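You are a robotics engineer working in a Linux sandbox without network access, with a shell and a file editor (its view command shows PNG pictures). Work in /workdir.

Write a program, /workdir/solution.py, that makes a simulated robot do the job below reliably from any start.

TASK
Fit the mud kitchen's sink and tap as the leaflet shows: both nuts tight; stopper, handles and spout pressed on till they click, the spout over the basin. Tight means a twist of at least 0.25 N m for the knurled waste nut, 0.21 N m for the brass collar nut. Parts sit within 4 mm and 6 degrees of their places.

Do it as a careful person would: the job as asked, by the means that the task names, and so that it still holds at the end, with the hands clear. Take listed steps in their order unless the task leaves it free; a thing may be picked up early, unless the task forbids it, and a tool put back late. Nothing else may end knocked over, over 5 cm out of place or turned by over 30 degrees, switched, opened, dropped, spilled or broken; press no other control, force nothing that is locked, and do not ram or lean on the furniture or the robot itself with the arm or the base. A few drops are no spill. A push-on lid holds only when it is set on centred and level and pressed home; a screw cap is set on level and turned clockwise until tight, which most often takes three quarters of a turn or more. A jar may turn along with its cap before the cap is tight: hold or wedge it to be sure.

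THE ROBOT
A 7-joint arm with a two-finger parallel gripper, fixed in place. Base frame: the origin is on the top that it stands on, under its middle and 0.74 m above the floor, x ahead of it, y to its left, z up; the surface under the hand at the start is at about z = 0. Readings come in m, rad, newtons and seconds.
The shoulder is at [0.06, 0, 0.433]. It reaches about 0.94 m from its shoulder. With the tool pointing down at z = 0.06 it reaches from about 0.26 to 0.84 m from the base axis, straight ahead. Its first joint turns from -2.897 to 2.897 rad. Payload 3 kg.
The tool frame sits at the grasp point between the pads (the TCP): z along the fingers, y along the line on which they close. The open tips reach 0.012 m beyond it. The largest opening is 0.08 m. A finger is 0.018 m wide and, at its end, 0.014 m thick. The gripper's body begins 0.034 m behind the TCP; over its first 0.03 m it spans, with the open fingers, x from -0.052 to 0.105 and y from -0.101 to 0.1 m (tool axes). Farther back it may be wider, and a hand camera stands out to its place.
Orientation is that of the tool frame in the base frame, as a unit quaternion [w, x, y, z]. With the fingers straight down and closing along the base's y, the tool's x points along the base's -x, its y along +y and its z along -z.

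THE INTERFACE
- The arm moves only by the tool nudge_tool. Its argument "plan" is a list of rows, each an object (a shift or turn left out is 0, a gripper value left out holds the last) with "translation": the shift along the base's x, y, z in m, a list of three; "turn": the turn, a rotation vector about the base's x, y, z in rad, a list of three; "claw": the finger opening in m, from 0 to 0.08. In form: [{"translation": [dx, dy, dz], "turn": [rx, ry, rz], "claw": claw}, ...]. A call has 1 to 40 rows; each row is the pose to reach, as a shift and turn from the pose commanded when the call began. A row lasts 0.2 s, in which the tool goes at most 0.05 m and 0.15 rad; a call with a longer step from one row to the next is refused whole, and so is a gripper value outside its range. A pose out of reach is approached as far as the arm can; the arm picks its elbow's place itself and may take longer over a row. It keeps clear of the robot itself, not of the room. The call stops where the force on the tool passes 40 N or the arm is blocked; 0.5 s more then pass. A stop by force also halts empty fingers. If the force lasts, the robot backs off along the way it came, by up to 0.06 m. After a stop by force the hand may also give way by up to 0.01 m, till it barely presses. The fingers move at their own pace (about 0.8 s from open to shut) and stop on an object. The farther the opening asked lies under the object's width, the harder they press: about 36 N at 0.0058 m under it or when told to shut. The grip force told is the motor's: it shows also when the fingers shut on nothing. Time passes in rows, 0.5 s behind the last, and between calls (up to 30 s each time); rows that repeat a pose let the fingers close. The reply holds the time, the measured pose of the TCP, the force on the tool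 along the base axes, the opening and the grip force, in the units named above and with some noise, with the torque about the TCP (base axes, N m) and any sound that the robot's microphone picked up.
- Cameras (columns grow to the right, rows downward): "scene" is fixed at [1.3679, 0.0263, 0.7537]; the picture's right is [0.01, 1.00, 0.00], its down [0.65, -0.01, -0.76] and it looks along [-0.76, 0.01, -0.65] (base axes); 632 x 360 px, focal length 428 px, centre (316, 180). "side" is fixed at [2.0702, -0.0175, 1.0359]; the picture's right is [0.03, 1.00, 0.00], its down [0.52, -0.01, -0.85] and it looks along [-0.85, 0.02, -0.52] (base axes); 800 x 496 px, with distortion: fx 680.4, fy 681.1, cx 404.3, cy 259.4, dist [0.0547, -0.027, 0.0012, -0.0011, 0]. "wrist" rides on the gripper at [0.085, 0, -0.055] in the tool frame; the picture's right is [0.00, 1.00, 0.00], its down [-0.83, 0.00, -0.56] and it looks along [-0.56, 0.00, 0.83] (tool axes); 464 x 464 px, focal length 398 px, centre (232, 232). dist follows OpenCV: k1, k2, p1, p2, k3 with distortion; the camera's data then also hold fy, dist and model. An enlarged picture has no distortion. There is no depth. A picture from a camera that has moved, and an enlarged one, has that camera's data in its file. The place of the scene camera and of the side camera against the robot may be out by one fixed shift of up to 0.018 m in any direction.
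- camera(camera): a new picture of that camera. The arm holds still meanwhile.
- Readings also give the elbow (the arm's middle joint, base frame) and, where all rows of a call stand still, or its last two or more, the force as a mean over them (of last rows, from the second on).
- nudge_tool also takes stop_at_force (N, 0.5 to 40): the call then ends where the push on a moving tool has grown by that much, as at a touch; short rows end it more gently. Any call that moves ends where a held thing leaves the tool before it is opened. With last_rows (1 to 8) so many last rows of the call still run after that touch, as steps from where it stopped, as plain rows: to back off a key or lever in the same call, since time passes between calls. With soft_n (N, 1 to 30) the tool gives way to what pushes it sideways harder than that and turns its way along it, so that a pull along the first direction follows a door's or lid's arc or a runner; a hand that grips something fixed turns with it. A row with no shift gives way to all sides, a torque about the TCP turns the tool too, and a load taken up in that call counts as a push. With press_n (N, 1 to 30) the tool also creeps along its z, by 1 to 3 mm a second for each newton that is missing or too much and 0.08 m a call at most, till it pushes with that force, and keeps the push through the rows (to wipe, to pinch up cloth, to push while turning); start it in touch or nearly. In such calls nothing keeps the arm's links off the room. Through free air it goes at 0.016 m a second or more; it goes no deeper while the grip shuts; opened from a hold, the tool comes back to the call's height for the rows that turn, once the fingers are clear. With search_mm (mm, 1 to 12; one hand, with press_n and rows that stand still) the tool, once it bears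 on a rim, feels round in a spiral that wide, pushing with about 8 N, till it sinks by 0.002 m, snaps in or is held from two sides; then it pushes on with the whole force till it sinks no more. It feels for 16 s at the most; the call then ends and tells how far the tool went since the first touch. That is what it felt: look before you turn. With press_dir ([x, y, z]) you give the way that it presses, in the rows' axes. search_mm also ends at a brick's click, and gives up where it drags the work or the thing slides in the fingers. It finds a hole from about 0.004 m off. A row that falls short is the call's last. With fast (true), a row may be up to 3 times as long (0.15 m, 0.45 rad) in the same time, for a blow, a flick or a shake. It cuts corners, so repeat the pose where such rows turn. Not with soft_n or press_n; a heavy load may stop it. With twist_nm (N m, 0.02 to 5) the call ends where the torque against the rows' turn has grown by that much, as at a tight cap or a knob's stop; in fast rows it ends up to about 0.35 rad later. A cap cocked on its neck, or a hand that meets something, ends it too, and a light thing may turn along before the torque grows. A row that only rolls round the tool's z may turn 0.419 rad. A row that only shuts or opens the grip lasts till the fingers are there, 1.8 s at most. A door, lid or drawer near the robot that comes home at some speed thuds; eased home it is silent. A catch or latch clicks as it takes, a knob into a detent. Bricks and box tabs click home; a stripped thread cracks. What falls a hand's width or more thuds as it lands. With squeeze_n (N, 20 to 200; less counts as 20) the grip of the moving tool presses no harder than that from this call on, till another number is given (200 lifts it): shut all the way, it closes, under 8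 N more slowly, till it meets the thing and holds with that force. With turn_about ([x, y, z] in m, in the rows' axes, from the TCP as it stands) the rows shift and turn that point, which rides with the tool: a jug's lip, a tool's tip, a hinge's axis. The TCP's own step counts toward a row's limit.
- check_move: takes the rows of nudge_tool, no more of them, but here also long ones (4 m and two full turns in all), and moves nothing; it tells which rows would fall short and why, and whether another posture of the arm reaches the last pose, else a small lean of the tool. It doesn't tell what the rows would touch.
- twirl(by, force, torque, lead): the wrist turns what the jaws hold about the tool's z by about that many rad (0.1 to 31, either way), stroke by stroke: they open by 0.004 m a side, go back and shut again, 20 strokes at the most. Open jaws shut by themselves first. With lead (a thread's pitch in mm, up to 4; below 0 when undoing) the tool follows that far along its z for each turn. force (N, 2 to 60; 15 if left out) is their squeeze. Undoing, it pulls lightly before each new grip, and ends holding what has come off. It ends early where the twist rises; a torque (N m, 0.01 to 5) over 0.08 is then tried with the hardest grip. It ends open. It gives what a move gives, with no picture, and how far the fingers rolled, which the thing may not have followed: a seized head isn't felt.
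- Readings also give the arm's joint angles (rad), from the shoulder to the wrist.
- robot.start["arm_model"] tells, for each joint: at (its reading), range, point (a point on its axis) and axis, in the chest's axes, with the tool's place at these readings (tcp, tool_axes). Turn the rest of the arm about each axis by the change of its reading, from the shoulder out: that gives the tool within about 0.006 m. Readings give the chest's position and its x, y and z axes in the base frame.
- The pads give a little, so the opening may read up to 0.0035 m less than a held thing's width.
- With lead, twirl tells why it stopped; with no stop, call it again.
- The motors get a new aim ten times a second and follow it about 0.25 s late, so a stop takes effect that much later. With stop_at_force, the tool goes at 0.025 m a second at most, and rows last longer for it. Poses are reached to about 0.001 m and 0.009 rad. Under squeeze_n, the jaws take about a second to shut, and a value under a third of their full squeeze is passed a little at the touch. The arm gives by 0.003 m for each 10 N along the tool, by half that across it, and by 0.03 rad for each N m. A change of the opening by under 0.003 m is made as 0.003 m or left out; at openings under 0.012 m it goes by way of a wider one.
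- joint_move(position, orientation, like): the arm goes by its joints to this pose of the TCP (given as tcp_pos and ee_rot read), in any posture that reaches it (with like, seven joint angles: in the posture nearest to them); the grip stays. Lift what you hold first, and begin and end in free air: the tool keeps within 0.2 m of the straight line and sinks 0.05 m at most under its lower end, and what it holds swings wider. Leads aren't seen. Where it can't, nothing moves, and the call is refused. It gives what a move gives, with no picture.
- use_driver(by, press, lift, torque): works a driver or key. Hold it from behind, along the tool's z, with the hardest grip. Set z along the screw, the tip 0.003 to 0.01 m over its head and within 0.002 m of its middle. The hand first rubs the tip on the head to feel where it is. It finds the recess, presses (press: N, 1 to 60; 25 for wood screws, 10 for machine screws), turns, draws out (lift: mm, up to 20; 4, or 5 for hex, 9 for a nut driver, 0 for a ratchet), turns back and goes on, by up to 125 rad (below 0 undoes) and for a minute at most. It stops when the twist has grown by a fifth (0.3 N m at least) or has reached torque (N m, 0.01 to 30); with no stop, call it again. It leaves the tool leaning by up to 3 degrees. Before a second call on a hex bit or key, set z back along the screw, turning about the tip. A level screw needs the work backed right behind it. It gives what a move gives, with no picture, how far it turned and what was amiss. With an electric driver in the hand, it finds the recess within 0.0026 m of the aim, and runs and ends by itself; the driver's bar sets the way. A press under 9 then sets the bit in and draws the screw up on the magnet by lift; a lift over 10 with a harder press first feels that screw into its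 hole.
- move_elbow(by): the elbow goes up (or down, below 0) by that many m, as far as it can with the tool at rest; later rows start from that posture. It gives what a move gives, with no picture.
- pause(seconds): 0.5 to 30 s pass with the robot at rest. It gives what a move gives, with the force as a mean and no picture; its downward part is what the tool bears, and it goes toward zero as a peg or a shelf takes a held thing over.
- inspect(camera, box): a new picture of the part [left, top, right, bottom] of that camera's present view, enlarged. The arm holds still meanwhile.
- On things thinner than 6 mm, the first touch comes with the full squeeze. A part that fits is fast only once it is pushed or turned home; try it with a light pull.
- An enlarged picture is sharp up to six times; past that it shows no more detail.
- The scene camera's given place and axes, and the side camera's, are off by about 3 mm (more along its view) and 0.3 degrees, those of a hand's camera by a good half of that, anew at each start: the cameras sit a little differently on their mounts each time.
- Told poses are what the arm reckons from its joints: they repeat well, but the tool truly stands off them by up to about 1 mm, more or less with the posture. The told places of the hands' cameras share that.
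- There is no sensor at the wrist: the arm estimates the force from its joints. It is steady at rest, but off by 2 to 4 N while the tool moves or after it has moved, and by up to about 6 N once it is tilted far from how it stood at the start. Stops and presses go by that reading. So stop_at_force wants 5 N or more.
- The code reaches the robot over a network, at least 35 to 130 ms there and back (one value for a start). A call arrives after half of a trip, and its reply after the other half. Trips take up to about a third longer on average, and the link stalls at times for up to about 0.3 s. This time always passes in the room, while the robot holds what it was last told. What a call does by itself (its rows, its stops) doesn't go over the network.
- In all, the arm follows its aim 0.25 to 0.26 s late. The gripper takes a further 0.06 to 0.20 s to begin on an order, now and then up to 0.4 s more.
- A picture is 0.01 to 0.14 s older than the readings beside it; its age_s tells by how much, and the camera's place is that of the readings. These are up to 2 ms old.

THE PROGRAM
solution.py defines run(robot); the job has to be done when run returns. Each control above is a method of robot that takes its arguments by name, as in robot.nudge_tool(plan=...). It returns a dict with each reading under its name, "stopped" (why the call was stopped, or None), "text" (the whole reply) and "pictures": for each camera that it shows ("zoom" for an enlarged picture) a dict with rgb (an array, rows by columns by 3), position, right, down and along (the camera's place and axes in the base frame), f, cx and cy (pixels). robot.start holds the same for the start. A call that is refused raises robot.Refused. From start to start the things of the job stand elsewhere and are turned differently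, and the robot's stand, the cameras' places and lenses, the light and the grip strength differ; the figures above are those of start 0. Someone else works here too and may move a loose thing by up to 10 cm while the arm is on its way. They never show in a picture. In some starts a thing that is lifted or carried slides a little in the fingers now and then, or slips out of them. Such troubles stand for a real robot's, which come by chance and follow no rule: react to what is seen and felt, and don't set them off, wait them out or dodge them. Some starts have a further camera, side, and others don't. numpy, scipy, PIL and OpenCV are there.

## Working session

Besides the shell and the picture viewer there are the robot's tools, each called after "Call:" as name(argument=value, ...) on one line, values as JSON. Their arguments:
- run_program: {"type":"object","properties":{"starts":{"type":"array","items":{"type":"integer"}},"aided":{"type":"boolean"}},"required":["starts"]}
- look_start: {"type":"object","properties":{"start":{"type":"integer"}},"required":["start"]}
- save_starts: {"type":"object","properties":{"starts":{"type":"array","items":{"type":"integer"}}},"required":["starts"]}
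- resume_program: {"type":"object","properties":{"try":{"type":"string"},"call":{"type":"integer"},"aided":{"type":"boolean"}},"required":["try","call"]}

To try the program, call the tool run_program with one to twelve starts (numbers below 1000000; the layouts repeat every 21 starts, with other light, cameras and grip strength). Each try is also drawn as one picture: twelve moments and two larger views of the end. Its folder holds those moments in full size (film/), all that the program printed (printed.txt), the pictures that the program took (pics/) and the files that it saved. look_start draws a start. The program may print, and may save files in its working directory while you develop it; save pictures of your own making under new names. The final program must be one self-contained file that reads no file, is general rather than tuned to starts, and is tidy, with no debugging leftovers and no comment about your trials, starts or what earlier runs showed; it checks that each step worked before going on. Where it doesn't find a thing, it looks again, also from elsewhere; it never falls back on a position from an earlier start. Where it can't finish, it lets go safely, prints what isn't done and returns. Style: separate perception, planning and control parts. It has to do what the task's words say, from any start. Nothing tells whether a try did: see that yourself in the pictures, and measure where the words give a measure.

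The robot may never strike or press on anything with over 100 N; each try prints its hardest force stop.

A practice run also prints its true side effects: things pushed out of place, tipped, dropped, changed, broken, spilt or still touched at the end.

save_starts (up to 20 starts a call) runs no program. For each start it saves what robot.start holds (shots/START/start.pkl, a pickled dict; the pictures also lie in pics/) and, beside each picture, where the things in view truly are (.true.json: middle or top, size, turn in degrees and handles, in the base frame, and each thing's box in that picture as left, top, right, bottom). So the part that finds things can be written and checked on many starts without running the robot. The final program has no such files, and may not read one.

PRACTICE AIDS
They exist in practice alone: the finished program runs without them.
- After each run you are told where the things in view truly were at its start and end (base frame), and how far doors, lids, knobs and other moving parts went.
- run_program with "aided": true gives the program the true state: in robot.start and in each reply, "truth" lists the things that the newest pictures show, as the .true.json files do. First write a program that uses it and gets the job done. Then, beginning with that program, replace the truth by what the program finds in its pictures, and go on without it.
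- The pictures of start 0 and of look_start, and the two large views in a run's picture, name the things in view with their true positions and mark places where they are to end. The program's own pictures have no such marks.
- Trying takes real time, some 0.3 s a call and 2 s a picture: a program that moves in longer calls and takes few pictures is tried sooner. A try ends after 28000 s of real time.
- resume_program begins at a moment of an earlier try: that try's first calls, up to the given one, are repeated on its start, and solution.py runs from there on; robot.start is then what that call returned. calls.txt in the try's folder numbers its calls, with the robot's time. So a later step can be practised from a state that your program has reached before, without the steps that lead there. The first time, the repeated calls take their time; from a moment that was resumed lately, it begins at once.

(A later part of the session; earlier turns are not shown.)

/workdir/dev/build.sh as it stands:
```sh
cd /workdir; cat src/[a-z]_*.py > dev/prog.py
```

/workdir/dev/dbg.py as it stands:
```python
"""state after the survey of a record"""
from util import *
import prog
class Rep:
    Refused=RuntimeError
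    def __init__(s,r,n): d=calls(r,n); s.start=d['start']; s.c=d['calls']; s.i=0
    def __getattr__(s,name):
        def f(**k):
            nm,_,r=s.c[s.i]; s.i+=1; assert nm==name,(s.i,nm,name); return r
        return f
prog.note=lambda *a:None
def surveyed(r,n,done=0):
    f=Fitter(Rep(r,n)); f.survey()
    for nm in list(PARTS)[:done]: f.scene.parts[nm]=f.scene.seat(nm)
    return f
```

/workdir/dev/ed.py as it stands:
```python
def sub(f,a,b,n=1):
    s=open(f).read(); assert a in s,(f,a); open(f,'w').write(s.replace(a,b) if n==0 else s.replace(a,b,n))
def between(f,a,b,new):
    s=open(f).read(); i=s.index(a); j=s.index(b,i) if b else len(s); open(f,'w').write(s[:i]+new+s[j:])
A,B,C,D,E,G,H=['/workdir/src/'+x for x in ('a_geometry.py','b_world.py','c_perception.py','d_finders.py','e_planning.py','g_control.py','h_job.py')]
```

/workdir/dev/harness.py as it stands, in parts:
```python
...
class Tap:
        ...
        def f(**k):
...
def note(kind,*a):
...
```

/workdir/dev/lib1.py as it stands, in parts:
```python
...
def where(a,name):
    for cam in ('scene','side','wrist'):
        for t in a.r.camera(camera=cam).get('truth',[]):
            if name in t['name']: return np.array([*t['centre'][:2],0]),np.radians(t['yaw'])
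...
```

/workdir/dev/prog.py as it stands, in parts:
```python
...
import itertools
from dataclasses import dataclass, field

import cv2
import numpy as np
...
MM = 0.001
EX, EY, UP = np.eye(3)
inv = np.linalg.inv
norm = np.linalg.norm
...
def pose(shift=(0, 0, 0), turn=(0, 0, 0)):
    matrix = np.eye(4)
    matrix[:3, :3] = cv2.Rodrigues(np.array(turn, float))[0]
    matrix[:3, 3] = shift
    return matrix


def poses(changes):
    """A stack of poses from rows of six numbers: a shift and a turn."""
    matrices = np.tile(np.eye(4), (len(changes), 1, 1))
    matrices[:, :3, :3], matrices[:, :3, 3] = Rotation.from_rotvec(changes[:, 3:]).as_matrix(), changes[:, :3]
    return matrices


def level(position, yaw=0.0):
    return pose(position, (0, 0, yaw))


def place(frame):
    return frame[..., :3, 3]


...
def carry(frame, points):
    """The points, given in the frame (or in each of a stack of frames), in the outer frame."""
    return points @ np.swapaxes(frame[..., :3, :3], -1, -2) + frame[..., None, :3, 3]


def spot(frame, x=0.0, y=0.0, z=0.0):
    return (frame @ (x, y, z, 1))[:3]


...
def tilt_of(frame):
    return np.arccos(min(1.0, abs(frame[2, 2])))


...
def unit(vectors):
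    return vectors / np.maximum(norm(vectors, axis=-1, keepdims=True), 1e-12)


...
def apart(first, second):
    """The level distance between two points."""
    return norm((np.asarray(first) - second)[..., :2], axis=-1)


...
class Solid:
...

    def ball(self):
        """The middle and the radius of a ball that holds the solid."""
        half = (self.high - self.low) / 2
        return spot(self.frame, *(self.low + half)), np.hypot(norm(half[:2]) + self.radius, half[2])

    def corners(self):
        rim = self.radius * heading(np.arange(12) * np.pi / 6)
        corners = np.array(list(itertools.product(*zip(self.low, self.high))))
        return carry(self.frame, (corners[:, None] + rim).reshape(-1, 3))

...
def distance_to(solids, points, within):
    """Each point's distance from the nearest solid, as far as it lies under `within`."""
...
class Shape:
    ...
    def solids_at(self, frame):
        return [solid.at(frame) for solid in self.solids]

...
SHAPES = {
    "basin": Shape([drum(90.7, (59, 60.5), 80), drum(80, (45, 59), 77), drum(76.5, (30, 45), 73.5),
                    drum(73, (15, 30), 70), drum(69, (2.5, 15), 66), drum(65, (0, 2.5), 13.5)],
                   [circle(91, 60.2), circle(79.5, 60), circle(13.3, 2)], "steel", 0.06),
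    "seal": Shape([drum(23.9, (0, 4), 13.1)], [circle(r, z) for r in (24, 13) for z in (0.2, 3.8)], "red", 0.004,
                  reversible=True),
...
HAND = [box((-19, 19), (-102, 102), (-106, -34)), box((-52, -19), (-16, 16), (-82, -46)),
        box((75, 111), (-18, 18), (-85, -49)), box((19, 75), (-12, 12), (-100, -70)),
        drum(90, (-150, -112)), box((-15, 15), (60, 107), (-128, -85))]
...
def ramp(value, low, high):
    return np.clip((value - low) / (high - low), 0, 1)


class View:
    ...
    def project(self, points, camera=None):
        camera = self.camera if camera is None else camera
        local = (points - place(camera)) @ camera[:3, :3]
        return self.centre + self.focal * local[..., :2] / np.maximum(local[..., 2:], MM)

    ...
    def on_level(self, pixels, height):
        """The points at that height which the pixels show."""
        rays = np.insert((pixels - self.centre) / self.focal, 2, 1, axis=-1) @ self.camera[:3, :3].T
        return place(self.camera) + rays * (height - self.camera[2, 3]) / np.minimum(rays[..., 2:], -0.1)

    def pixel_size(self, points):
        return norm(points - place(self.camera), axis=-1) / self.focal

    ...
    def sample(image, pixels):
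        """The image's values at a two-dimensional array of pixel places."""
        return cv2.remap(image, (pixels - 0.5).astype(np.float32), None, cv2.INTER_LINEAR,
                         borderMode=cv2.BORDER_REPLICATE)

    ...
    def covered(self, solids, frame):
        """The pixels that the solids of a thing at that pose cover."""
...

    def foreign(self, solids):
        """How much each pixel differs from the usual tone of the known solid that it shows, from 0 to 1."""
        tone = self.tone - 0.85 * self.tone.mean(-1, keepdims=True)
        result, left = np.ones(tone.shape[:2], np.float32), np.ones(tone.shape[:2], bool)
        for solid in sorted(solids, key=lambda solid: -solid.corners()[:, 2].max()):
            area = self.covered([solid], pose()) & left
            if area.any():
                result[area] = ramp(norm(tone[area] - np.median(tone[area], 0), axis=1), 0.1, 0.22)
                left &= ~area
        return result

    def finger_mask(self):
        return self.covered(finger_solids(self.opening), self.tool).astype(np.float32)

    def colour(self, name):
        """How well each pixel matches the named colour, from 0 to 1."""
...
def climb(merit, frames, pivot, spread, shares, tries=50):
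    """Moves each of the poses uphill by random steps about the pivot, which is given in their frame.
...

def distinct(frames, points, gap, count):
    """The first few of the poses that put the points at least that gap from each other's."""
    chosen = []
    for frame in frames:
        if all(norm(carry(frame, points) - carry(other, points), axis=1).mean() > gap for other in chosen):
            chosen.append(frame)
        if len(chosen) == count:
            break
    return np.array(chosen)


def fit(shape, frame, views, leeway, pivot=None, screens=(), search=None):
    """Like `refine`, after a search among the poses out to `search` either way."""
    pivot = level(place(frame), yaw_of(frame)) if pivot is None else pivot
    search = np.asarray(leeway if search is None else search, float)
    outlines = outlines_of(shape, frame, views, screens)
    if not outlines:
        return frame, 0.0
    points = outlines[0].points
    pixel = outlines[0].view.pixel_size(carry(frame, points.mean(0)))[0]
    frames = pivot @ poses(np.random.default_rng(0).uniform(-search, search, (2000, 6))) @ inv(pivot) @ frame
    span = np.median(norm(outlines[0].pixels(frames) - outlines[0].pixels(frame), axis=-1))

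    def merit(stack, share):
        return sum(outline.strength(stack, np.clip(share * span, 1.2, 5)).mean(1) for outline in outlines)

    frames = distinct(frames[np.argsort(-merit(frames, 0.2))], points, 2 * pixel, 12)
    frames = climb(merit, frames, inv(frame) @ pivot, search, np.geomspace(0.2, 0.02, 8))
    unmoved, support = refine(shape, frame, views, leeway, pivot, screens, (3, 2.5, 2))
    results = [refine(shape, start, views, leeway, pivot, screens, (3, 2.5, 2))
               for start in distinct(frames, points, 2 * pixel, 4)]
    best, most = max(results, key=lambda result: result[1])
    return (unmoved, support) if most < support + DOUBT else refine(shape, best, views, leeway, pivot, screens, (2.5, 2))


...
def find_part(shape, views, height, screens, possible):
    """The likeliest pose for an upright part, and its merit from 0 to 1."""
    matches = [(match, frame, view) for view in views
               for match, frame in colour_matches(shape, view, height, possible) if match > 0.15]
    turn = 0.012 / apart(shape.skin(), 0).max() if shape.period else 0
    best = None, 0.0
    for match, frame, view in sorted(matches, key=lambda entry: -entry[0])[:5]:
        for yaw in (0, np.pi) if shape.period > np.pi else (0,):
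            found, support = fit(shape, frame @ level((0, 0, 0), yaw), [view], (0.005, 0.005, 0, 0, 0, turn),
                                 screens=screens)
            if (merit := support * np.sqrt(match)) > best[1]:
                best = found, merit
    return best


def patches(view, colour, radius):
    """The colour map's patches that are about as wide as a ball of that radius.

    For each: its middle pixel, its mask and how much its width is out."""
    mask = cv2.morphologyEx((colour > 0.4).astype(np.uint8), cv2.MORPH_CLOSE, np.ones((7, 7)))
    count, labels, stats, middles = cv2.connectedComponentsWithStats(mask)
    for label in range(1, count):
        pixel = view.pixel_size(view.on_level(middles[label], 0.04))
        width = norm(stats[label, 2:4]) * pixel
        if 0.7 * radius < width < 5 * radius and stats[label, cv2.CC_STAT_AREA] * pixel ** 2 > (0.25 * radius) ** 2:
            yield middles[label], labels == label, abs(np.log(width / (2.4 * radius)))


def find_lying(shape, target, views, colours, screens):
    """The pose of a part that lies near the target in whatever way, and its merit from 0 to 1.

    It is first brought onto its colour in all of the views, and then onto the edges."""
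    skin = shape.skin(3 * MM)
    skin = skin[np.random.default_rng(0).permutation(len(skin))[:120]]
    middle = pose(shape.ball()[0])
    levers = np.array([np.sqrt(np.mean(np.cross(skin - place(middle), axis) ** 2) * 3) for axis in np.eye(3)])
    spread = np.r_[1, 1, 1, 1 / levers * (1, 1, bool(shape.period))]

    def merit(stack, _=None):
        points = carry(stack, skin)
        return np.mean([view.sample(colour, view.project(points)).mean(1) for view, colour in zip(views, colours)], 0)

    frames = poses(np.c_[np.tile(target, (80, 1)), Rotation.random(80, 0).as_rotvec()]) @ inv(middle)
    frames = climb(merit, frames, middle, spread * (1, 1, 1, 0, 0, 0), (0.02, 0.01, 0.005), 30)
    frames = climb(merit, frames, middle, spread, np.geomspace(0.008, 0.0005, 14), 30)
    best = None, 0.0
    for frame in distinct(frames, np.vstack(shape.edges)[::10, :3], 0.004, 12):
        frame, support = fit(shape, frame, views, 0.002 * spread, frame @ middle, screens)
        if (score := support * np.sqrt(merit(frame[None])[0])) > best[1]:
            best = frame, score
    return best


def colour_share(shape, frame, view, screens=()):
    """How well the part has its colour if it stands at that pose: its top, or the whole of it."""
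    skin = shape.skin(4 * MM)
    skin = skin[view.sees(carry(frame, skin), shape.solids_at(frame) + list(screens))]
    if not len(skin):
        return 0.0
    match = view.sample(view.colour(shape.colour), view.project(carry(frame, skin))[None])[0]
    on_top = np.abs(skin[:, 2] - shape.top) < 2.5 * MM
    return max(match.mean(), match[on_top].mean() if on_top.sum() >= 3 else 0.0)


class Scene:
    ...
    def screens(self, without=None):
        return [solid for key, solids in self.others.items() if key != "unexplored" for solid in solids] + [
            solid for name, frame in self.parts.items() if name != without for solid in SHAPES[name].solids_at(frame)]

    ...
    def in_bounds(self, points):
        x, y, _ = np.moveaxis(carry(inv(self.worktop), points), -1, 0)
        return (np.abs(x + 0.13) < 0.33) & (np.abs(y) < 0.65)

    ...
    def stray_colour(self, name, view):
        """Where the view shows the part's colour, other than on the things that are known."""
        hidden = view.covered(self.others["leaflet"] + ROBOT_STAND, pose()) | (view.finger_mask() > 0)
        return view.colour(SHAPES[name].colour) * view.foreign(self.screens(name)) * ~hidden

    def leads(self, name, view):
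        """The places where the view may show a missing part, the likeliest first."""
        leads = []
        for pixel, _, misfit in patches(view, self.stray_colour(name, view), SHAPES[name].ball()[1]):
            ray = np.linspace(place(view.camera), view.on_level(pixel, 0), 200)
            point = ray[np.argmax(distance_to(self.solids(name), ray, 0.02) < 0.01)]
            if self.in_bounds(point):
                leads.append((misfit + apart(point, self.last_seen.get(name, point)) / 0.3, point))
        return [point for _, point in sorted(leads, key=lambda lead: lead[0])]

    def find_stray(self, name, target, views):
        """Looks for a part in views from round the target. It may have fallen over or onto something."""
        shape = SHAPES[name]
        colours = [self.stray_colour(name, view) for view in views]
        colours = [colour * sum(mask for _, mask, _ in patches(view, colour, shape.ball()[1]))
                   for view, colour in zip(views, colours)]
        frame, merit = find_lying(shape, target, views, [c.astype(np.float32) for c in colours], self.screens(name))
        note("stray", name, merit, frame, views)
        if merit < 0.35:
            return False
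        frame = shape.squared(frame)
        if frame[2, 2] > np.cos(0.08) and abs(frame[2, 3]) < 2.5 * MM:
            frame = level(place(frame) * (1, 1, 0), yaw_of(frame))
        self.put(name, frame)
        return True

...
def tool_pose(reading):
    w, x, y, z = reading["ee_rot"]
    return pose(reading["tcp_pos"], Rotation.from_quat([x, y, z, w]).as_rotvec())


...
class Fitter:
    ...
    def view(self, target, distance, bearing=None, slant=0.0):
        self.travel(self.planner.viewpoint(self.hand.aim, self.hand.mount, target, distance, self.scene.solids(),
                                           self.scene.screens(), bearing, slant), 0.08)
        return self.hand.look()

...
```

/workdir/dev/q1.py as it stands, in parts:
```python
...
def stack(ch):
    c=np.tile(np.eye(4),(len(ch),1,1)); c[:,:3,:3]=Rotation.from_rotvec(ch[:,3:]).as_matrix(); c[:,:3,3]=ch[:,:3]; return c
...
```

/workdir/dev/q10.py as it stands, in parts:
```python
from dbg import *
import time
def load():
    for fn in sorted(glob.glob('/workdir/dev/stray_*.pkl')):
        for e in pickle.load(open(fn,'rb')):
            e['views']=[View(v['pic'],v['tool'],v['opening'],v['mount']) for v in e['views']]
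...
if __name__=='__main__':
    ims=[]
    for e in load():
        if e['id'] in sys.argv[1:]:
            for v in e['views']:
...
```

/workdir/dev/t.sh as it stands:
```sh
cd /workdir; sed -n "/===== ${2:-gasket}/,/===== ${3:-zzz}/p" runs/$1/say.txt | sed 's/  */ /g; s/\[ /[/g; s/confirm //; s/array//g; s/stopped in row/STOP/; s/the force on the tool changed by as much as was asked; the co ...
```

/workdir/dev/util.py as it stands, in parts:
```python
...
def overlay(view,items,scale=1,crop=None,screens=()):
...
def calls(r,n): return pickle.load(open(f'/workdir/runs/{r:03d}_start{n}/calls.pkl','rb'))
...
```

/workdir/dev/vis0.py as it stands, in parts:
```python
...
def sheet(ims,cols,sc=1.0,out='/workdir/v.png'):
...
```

View /workdir/v.png

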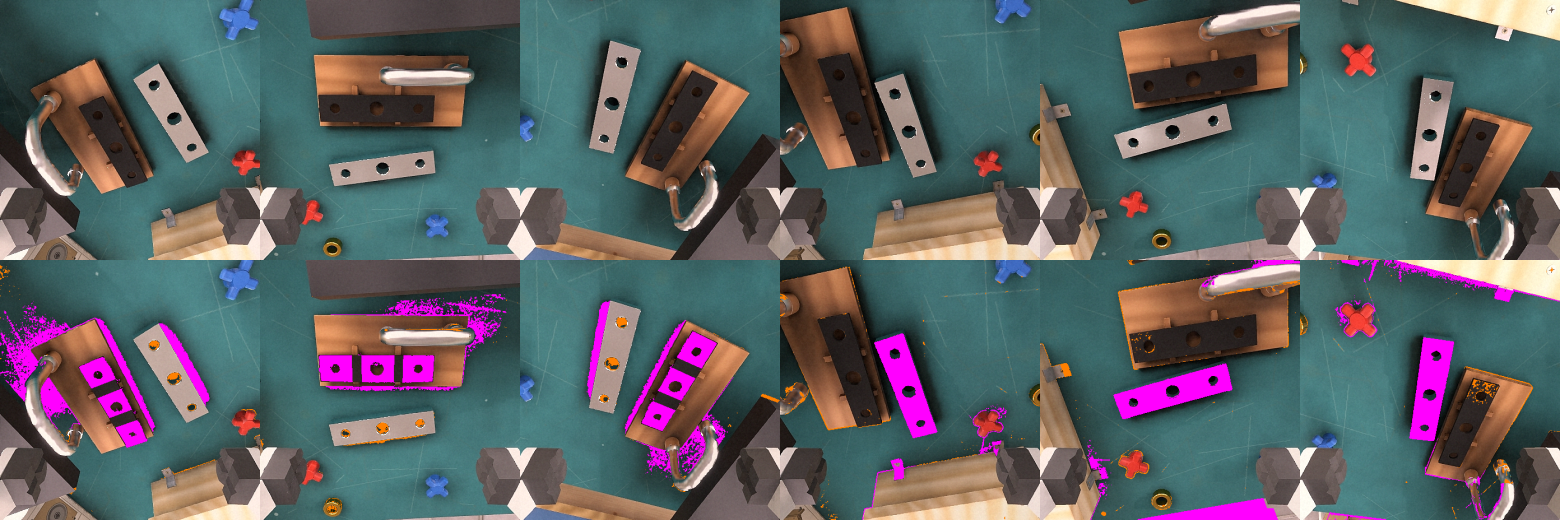

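```bash
cd /workdir/dev; sh t.sh 043_start12 "red handle" "blue handle" | sed -n '/839 stray/,/878 stray/p' | head -9; python - <<'E'
from ed import *
sub(A,'''    def ball(self):
        """The shape's middle''','''    def surface(self, count):
        """So many points spread over the outside, and the outward directions there."""
        skin = self.skin(2 * MM)
        skin = skin[np.random.default_rng(0).permutation(len(skin))[:8 * count]]
        probes = skin[:, None] + 0.3 * MM * np.vstack([np.eye(3), -np.eye(3)])
        depths = distance_to(self.solids, probes, MM)
        outer = depths.max(1) > 0.15 * MM
        return skin[outer][:count], unit(depths[:, :3] - depths[:, 3:])[outer][:count]

    def ball(self):
        """The shape's middle''')
between(C,'    def foreign(','    def finger_mask','''    def foreign(self, things):
        """How much each pixel differs from the usual tone of the known thing that it shows, from 0 to 1."""
        tone = self.tone - 0.85 * self.tone.mean(-1, keepdims=True)
        result, left = np.ones(tone.shape[:2], np.float32), np.ones(tone.shape[:2], bool)
        for solids in sorted(things, key=lambda solids: -max(solid.corners()[:, 2].max() for solid in solids)):
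            area = self.covered(solids, pose()) & left
            if area.any():
                result[area] = ramp(norm(tone[area] - np.median(tone[area], 0), axis=1), 0.1, 0.22)
                left &= ~area
        return result

''')
sub(D,'''        return view.colour(SHAPES[name].colour) * view.foreign(self.screens(name)) * ~hidden
''','''        things = [[solid] for solid in self.others["worktop"]]
        things += [self.others[key] for key in ("board", "seal rest") if key in self.others]
        things += [SHAPES[other].solids_at(frame) for other, frame in self.parts.items() if other != name]
        return view.colour(SHAPES[name].colour) * view.foreign(things) * ~hidden
''')
between(D,'def find_lying(','def colour_share','''def find_lying(shape, target, views, colours, screens):
    """The pose of a part that lies near the target in whatever way, and its merit from 0 to 1.

    Chrome shows its colour only where it faces the sky. So the upward faces are first brought
    onto as much of the colour as they can cover in all of the views, and then the edges are fitted."""
    skin, normals = shape.surface(240)
    middle = pose(shape.ball()[0])
    levers = np.array([np.sqrt(np.mean(np.cross(skin - place(middle), axis) ** 2) * 3) for axis in np.eye(3)])
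    spread = np.r_[1, 1, 1, 1 / levers * (1, 1, bool(shape.period))]

    def cover(stack, _=None):
        points, upward = carry(stack, skin), ramp(stack[:, 2, :3] @ normals.T, 0.3, 1)
        match = np.mean([view.sample(colour, view.project(points)) for view, colour in zip(views, colours)], 0)
        return (upward * (match - 0.35)).mean(1) + 10 * (points[..., 2].min(1) + MM).clip(max=0)

    frames = poses(np.c_[np.tile(target, (60, 1)), Rotation.random(60, 0).as_rotvec()]) @ inv(middle)
    frames = climb(cover, frames, middle, spread * (1, 1, 1, 0, 0, 0), (0.02, 0.01, 0.005), 25)
    frames = climb(cover, frames, middle, spread, np.geomspace(0.008, 0.0005, 14), 25)
    most, best = cover(frames[:1])[0], (None, 0.0)
    for frame in distinct(frames, np.vstack(shape.edges)[::10, :3], 0.004, 12) if most > 0.02 else ():
        frame, support = fit(shape, frame, views, 0.002 * spread, frame @ middle, screens)
        sunk = -distance_to(screens, carry(frame, skin), 0).min()
        merit = support * np.sqrt(ramp(cover(frame[None])[0], 0, most)) * ramp(sunk, 0.012, 0.002)
        if merit > best[1]:
            best = frame, merit
    return best


''')
E
sh build.sh; cat > q11.py <<'E'
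from q10 import *
res={}
def nt(kind,*a):
    if kind=='stray': res['a']=a
prog.note=nt; ims=[]
for e in load():
    if not any(re in e['id']+e['name'] for re in sys.argv[1:]): continue
    t=time.time(); e['scene'].find_stray(e['name'],e['target'],e['views']); _,m,f,_=res['a']; sh=SHAPES[e['name']]; tt=e['truth']
    print(e['id'],e['name'],'%.2f'%m,'' if f is None else '%s tilt %.0f'%(np.round(spot(f,*sh.ball()[0])*1e3),np.degrees(np.arccos(f[2,2]))),tt and (np.array(tt['centre'])*1e3,tt['tilt']),'%.1fs'%(time.time()-t))
    if f is not None:
        for v in e['views'][:2]:
            im=overlay(v,[(sh,f)],1,(v.project(spot(f,*sh.ball()[0])),int(min(230,1.4*sh.ball()[1]/v.pixel_size(place(f))[()])))); cv2.putText(im,e['id'],(5,30),0,1,(255,0,255),2); ims.append(im)
sheet(ims[:18],6,0.56)
E
python q11.py " 67g" " 168g" " 231g" " 287b" " 334b" " 362b" " 434b" " 555c" " 688c" " 839r" " 1206b" " 1234b" | sed 's/  */ /g'; python q11.py spout | sed 's/  */ /g'
```

```text
* 839 stray red handle 0.83 mid [145.1 473.2 13.9] tilt 180 
 840 11 t1960 [191.9 540.8 72.3] F [0.4, -1.6, 1.9] w 0.06 
 841 23 t1965 [144.7 532.1 55. ] F [-0.8, -0.9, 1.3] w 0.06 
* 843 red handle sup 0.91 col 0.66 [145.4 474.1 26.9] d [-0.8 -0.5 0. ] r [0. 0. 0.002]
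 844 2 t1968 [145.1 514.7 44.7] F [0.7, -0.6, 2.1] w 0.06 
 845 9 {'saf': 10} t1970 [144.4 491.8 33.2] F [-0.4, 0.3, 4.6] w 0.06  STOP 9: 
 846 6 t1972 [145.6 532.8 53.7] F [0.2, -3.0, 0.5] w 0.06 
 847 1 t1974 [146. 533.8 54.8] F [-0.8, -1.6, 1.6] w 0.06 
* 849 red handle sup 0.91 col 0.66 [145.3 474.3 26.9] d [-0.2 -0.2 0. ] r [-0. -0. -0.002]
43_12 67 gasket 0.90 [ 96. 304. 22.] tilt 178 (array([ 96., 305., 23.]), 0) 10.2s
43_12 168 gasket 0.90 [ 96. 304. 23.] tilt 178 (array([ 96., 305., 23.]), 0) 10.4s
43_12 231 gasket 0.86 [ 97. 305. 27.] tilt 174 (array([ 96., 305., 23.]), 0) 10.8s
43_12 287 bridge 0.97 [137. 369. 11.] tilt 180 (array([137., 369., 10.]), 0) 8.2s
43_12 334 bridge 0.91 [147. 385. 11.] tilt 180 (array([147., 386., 10.]), 0) 9.2s
43_12 362 bridge 0.98 [ 94. 389. 25.] tilt 170 (array([ 93., 390., 24.]), 10) 8.8s
43_12 434 bridge 0.97 [ 98. 394. 25.] tilt 171 (array([ 98., 395., 23.]), 9) 9.4s
43_12 555 collar nut 0.88 [259. 524. 16.] tilt 90 (array([259., 525., 15.]), 90) 7.5s
43_12 688 collar nut 0.56 [ 95. 397. 27.] tilt 2 (array([ 95., 398., 27.]), 180) 6.3s
43_12 839 red handle 0.42 [146. 476. 15.] tilt 58 None 7.9s
43_12 1206 blue handle 0.79 [ 11. 523. 17.] tilt 59 None 9.6s
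43_12 1234 blue handle 0.74 [ 11. 512. 14.] tilt 0 None 9.8s
43_12 1299 spout 0.44 [ 98. 227. 57.] tilt 149 None 15.1s
43_12 1317 spout 0.45 [106. 231. 64.] tilt 170 None 12.9s
43_12 1335 spout 0.69 [ 96. 239. 39.] tilt 41 None 14.8s
43_12 1352 spout 0.45 [ 94. 230. 61.] tilt 155 None 13.9s
43_12 1369 spout 0.79 [ 96. 239. 39.] tilt 41 None 15.3s
43_12 1388 spout 0.73 [ 95. 240. 40.] tilt 41 None 13.8s
43_12 1406 spout 0.79 [ 95. 240. 40.] tilt 41 None 16.1s
43_12 1456 spout 0.73 [ 92. 255. 38.] tilt 52 None 15.7s
```

View /workdir/v.png

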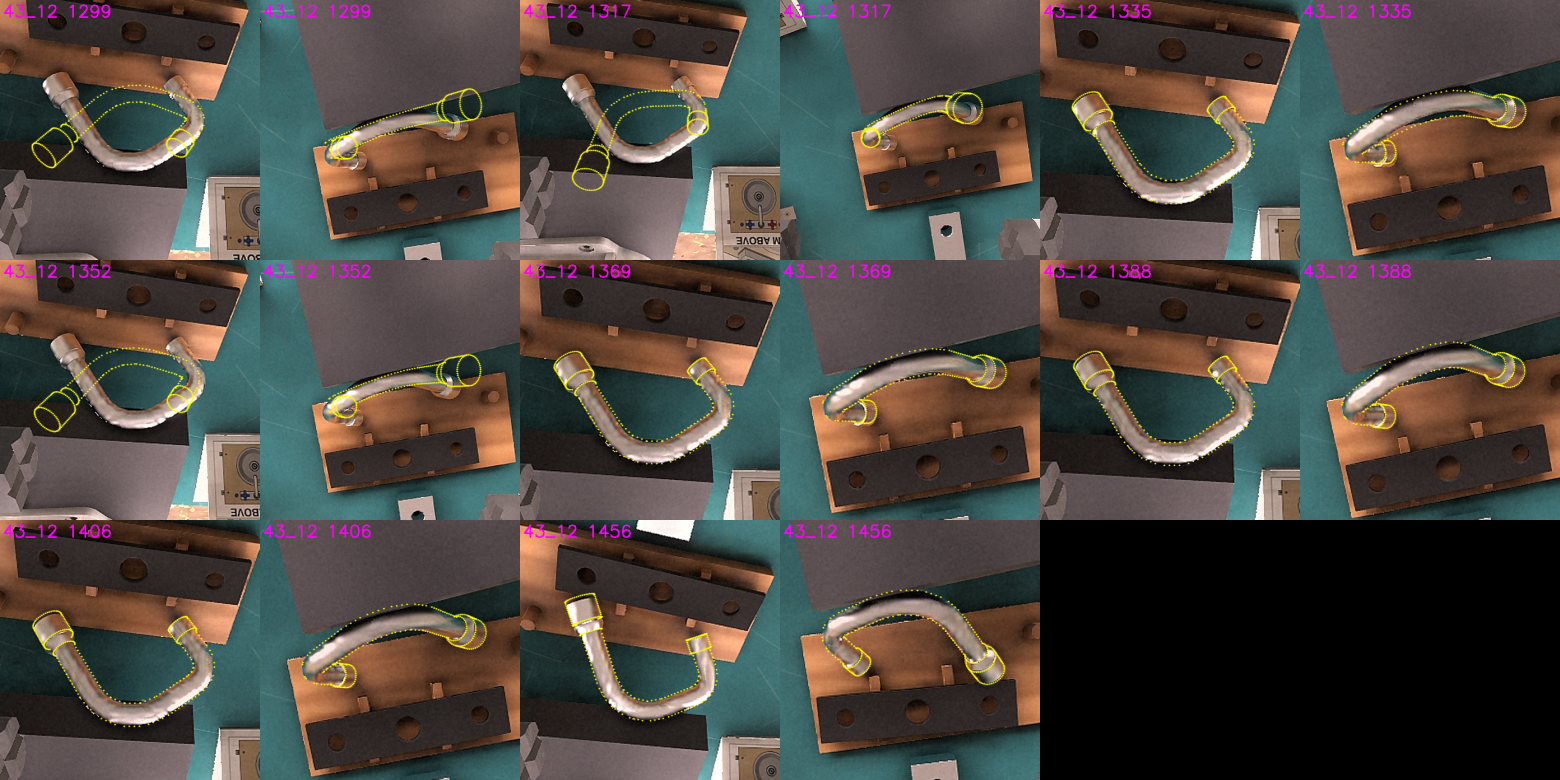

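```bash
cd /workdir/dev; python - <<'E'
from ed import *
between(C,'def distinct(','def fit(','''def distinct(frames, alike, count):
    """The first few of the poses of which no two are alike."""
    chosen = []
    for frame in frames:
        if not any(alike(frame, other) for other in chosen):
            chosen.append(frame)
        if len(chosen) == count:
            break
    return np.array(chosen)


''')
sub(C,'''    frames = distinct(frames[np.argsort(-merit(frames, 0.2))], points, 2 * pixel, 12)''','''    def alike(first, second):
        return norm(carry(first, points) - carry(second, points), axis=1).mean() < 2 * pixel

    frames = distinct(frames[np.argsort(-merit(frames, 0.2))], alike, 12)''')
sub(C,'distinct(frames, points, 2 * pixel, 4)','distinct(frames, alike, 4)')
sub(D,'(match - 0.35)','(match - 0.5)')
sub(D,'''    frames = poses(np.c_[np.tile(target, (60, 1)), Rotation.random(60, 0).as_rotvec()]) @ inv(middle)
''','''    def alike(first, second):
        return distance_to(shape.solids, carry(inv(first) @ second, skin), 0.01).max() < 4 * MM

    tips = [(0, 0, 0), np.pi * EX] + [side * np.pi / 2 * axis for side in (-1, 1) for axis in (EX, EY)]
    turns = [level((0, 0, 0), yaw) @ pose(turn=tip) for tip in tips for yaw in np.arange(0, 2 * np.pi, 0.7)]
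    turns += list(poses(np.c_[np.zeros((40, 3)), Rotation.random(40, 0).as_rotvec()]))
    frames = pose(target) @ np.array(turns) @ inv(middle)
''')
sub(D,'distinct(frames, np.vstack(shape.edges)[::10, :3], 0.004, 12) if most > 0.02','distinct(frames, alike, 12) if most > 0.01')
sub(D,'(0.02, 0.01, 0.005), 25)','(0.02, 0.01, 0.005), 20)')
sub(D,'np.geomspace(0.008, 0.0005, 14), 25)','np.geomspace(0.007, 0.0007, 12), 20)')
sub(D,'if merit < 0.35:','if merit < 0.5:')
E
sh build.sh; python q11.py " 67g" " 231g" " 287b" " 362b" " 555c" " 688c" " 839r" " 878r" " 1177b" " 1206b" " 1234b" 1299 1317 1352 1406 | sed 's/  */ /g'; python - <<'E'
from dbg import *
d=calls(43,12)
for i in (845,1181,1182,1183,1184,1185):
    nm,k,r=d['calls'][i-1]
    if 'tcp_pos' in r:
        T=tool_pose(r); print(i,r['tcp_pos'],'tilt %.2f'%tilt_of(T),T[2,:2],r['wrist_force'],r['moment'],[round(float(carry(T,s.skin(.005))[:,2].min()*1e3)) for s in HAND],r['gripper_width'])
E
```

```text
43_12 67 gasket 0.90 [ 96. 304. 23.] tilt 177 (array([ 96., 305., 23.]), 0) 13.2s
43_12 231 gasket 0.57 [ 92. 308. 38.] tilt 14 (array([ 96., 305., 23.]), 0) 13.9s
43_12 287 bridge 0.96 [137. 369. 10.] tilt 180 (array([137., 369., 10.]), 0) 12.4s
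43_12 362 bridge 0.98 [ 94. 389. 25.] tilt 170 (array([ 93., 390., 24.]), 10) 11.5s
43_12 555 collar nut 0.85 [259. 524. 16.] tilt 90 (array([259., 525., 15.]), 90) 6.6s
43_12 688 collar nut 0.56 [ 95. 397. 28.] tilt 1 (array([ 95., 398., 27.]), 180) 5.7s
43_12 839 red handle 0.39 [145. 473. 14.] tilt 180 None 8.0s
43_12 878 red handle 0.38 [145. 473. 14.] tilt 180 None 8.1s
43_12 1177 blue handle 0.81 [-12. 418. 14.] tilt 179 None 9.1s
43_12 1206 blue handle 0.81 [ 11. 523. 17.] tilt 59 None 9.0s
43_12 1234 blue handle 0.74 [ 11. 512. 14.] tilt 0 None 9.0s
43_12 1299 spout 0.28 [152. 191. 68.] tilt 174 None 12.8s
43_12 1317 spout 0.00 None 0.9s
43_12 1352 spout 0.00 None 13.7s
43_12 1406 spout 0.23 [150. 188. 68.] tilt 165 None 14.4s
845 [0.1444, 0.4918, 0.0332] tilt 1.04 [0.86 0.01] [-0.4, 0.3, 4.6] [0.28, 0.01, 0.13] [33, 11, 122, 85, 12, 64] 0.06
1182 [-0.0484, 0.4406, 0.0448] tilt 1.06 [ 0.87 -0.  ] [-2.9, -1.9, 2.7] [0.39, -0.3, 0.3] [45, 22, 134, 96, 22, 73] 0.0596
1183 [-0.0189, 0.4222, 0.0251] tilt 1.06 [ 0.87 -0.  ] [-2.1, -1.6, 1.9] [0.31, -0.17, 0.29] [25, 2, 114, 76, 2, 53] 0.0596
1184 [-0.0189, 0.4225, 0.0251] tilt 1.06 [ 0.87 -0.  ] [-1.4, -1.7, 0.9] [0.27, -0.22, 0.31] [25, 2, 114, 76, 2, 53] 0.0596
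```

```bash
cd /workdir/dev; python - <<'E'
from ed import *
between(D,'def patches(','def find_lying','''NEUTRAL = 0.35            # the colour match that speaks neither for a pose nor against it


def patches(view, colour):
    """For each patch of the colour map: its middle pixel, its mask, its width and the side of its area."""
    mask = cv2.morphologyEx((colour > 0.4).astype(np.uint8), cv2.MORPH_CLOSE, np.ones((7, 7)))
    count, labels, stats, middles = cv2.connectedComponentsWithStats(mask)
    for label in range(1, count):
        pixel = view.pixel_size(view.on_level(middles[label], 0.04))
        yield middles[label], labels == label, norm(stats[label, 2:4]) * pixel, np.sqrt(stats[label, 4]) * pixel


''')
between(D,'    def cover(stack','    def alike(','''    def match(stack):
        """How much each point faces upwards, and how well it has the colour."""
        points = carry(stack, skin)
        return ramp(stack[..., 2, :3] @ normals.T, 0.3, 1), np.mean(
            [view.sample(colour, view.project(points)) for view, colour in zip(views, colours)], 0)

    def cover(stack, _):
        upward, colour = match(stack)
        under_table = -(stack[:, 2, :3] @ skin.T).min(1) - stack[:, 2, 3] - MM
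        return (upward * (colour - NEUTRAL)).mean(1) - 10 * under_table.clip(0)

''')
between(D,'    most, best = cover','def colour_share','''    best = None, 0.0
    for frame in distinct(frames, alike, 14):
        frame, support = fit(shape, frame, views, 0.002 * spread, frame @ middle, screens)
        upward, colour = match(frame[None])
        sunk = -distance_to(screens, carry(frame, skin), 0).min()
        merit = support * ramp(np.average(colour, weights=upward), 0.1, 0.7) ** 0.5 * ramp(sunk, 0.012, 0.002)
        if merit > best[1]:
            best = frame, merit
    return best


''')
sub(D,'''        return view.colour(SHAPES[name].colour) * view.foreign(things) * ~hidden
''','''        colour = np.where(hidden, np.float32(NEUTRAL), view.colour(SHAPES[name].colour) * view.foreign(things))
        for _, mask, width, _ in patches(view, colour):
            if width > 6 * SHAPES[name].ball()[1]:
                colour[mask] = NEUTRAL
        return colour
''')
between(D,'        leads = []\n','        return [point for','''        leads, radius = [], SHAPES[name].ball()[1]
        for pixel, _, width, side in patches(view, self.stray_colour(name, view)):
            if width > 0.7 * radius and side > 0.25 * radius:
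                ray = np.linspace(place(view.camera), view.on_level(pixel, 0), 200)
                point = ray[np.argmax(distance_to(self.solids(name), ray, 0.02) < 0.01)]
                if self.in_bounds(point):
                    away = apart(point, self.last_seen.get(name, point))
                    leads.append((abs(np.log(width / (2.4 * radius))) + away / 0.3, point))
''')
between(D,'        colours = [colour * sum','        note("stray"','''        frame, merit = find_lying(shape, target, views, colours, self.screens(name))
''')
sub(A,'''    def ball(self):
        """The shape's middle''','''    @cached_property
    def ball(self):
        """The shape's middle''')
sub(A,'from dataclasses import dataclass, field\n','from dataclasses import dataclass, field\nfrom functools import cached_property\n')
import re
for f in (D,E,H,'/workdir/dev/harness.py','/workdir/dev/q10.py','/workdir/dev/q11.py'):
    s=open(f).read(); open(f,'w').write(s.replace('.ball()','.ball'))
E
sh build.sh; python q11.py " 67g" " 231g" " 287b" " 362b" " 555c" " 688c" " 839r" " 878r" " 1177b" " 1206b" " 1234b" 1299 1317 1352 1406 | sed 's/  */ /g'
```

```text
43_12 67 gasket 0.92 [ 96. 304. 23.] tilt 2 (array([ 96., 305., 23.]), 0) 17.9s
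43_12 231 gasket 0.39 [ 64. 296. 78.] tilt 52 (array([ 96., 305., 23.]), 0) 18.0s
43_12 287 bridge 0.96 [137. 369. 10.] tilt 180 (array([137., 369., 10.]), 0) 13.6s
43_12 362 bridge 0.98 [ 94. 389. 25.] tilt 170 (array([ 93., 390., 24.]), 10) 12.6s
43_12 555 collar nut 0.88 [260. 524. 15.] tilt 90 (array([259., 525., 15.]), 90) 11.8s
43_12 688 collar nut 0.59 [ 95. 397. 28.] tilt 1 (array([ 95., 398., 27.]), 180) 9.6s
43_12 839 red handle 0.49 [146. 475. 16.] tilt 60 None 10.4s
43_12 878 red handle 0.51 [143. 477. 13.] tilt 57 None 10.7s
43_12 1177 blue handle 0.84 [-12. 418. 14.] tilt 180 None 11.4s
43_12 1206 blue handle 0.84 [ 11. 523. 17.] tilt 59 None 12.0s
43_12 1234 blue handle 0.77 [ 11. 512. 14.] tilt 1 None 11.8s
43_12 1299 spout 0.52 [ 97. 226. 34.] tilt 32 None 16.4s
43_12 1317 spout 0.84 [ 95. 240. 40.] tilt 41 None 17.2s
43_12 1352 spout 0.73 [ 97. 240. 40.] tilt 41 None 16.3s
43_12 1406 spout 0.73 [ 97. 239. 38.] tilt 42 None 16.7s
```

```bash
cd /workdir/dev; sed -i 's/^                c=e\[.scene.\].stray_colour.*$/                c=e["scene"].stray_colour(e["name"],v); m=1/' q10.py; python q10.py "43_12 231" "43_12 839"
```

```text
(no output)
```

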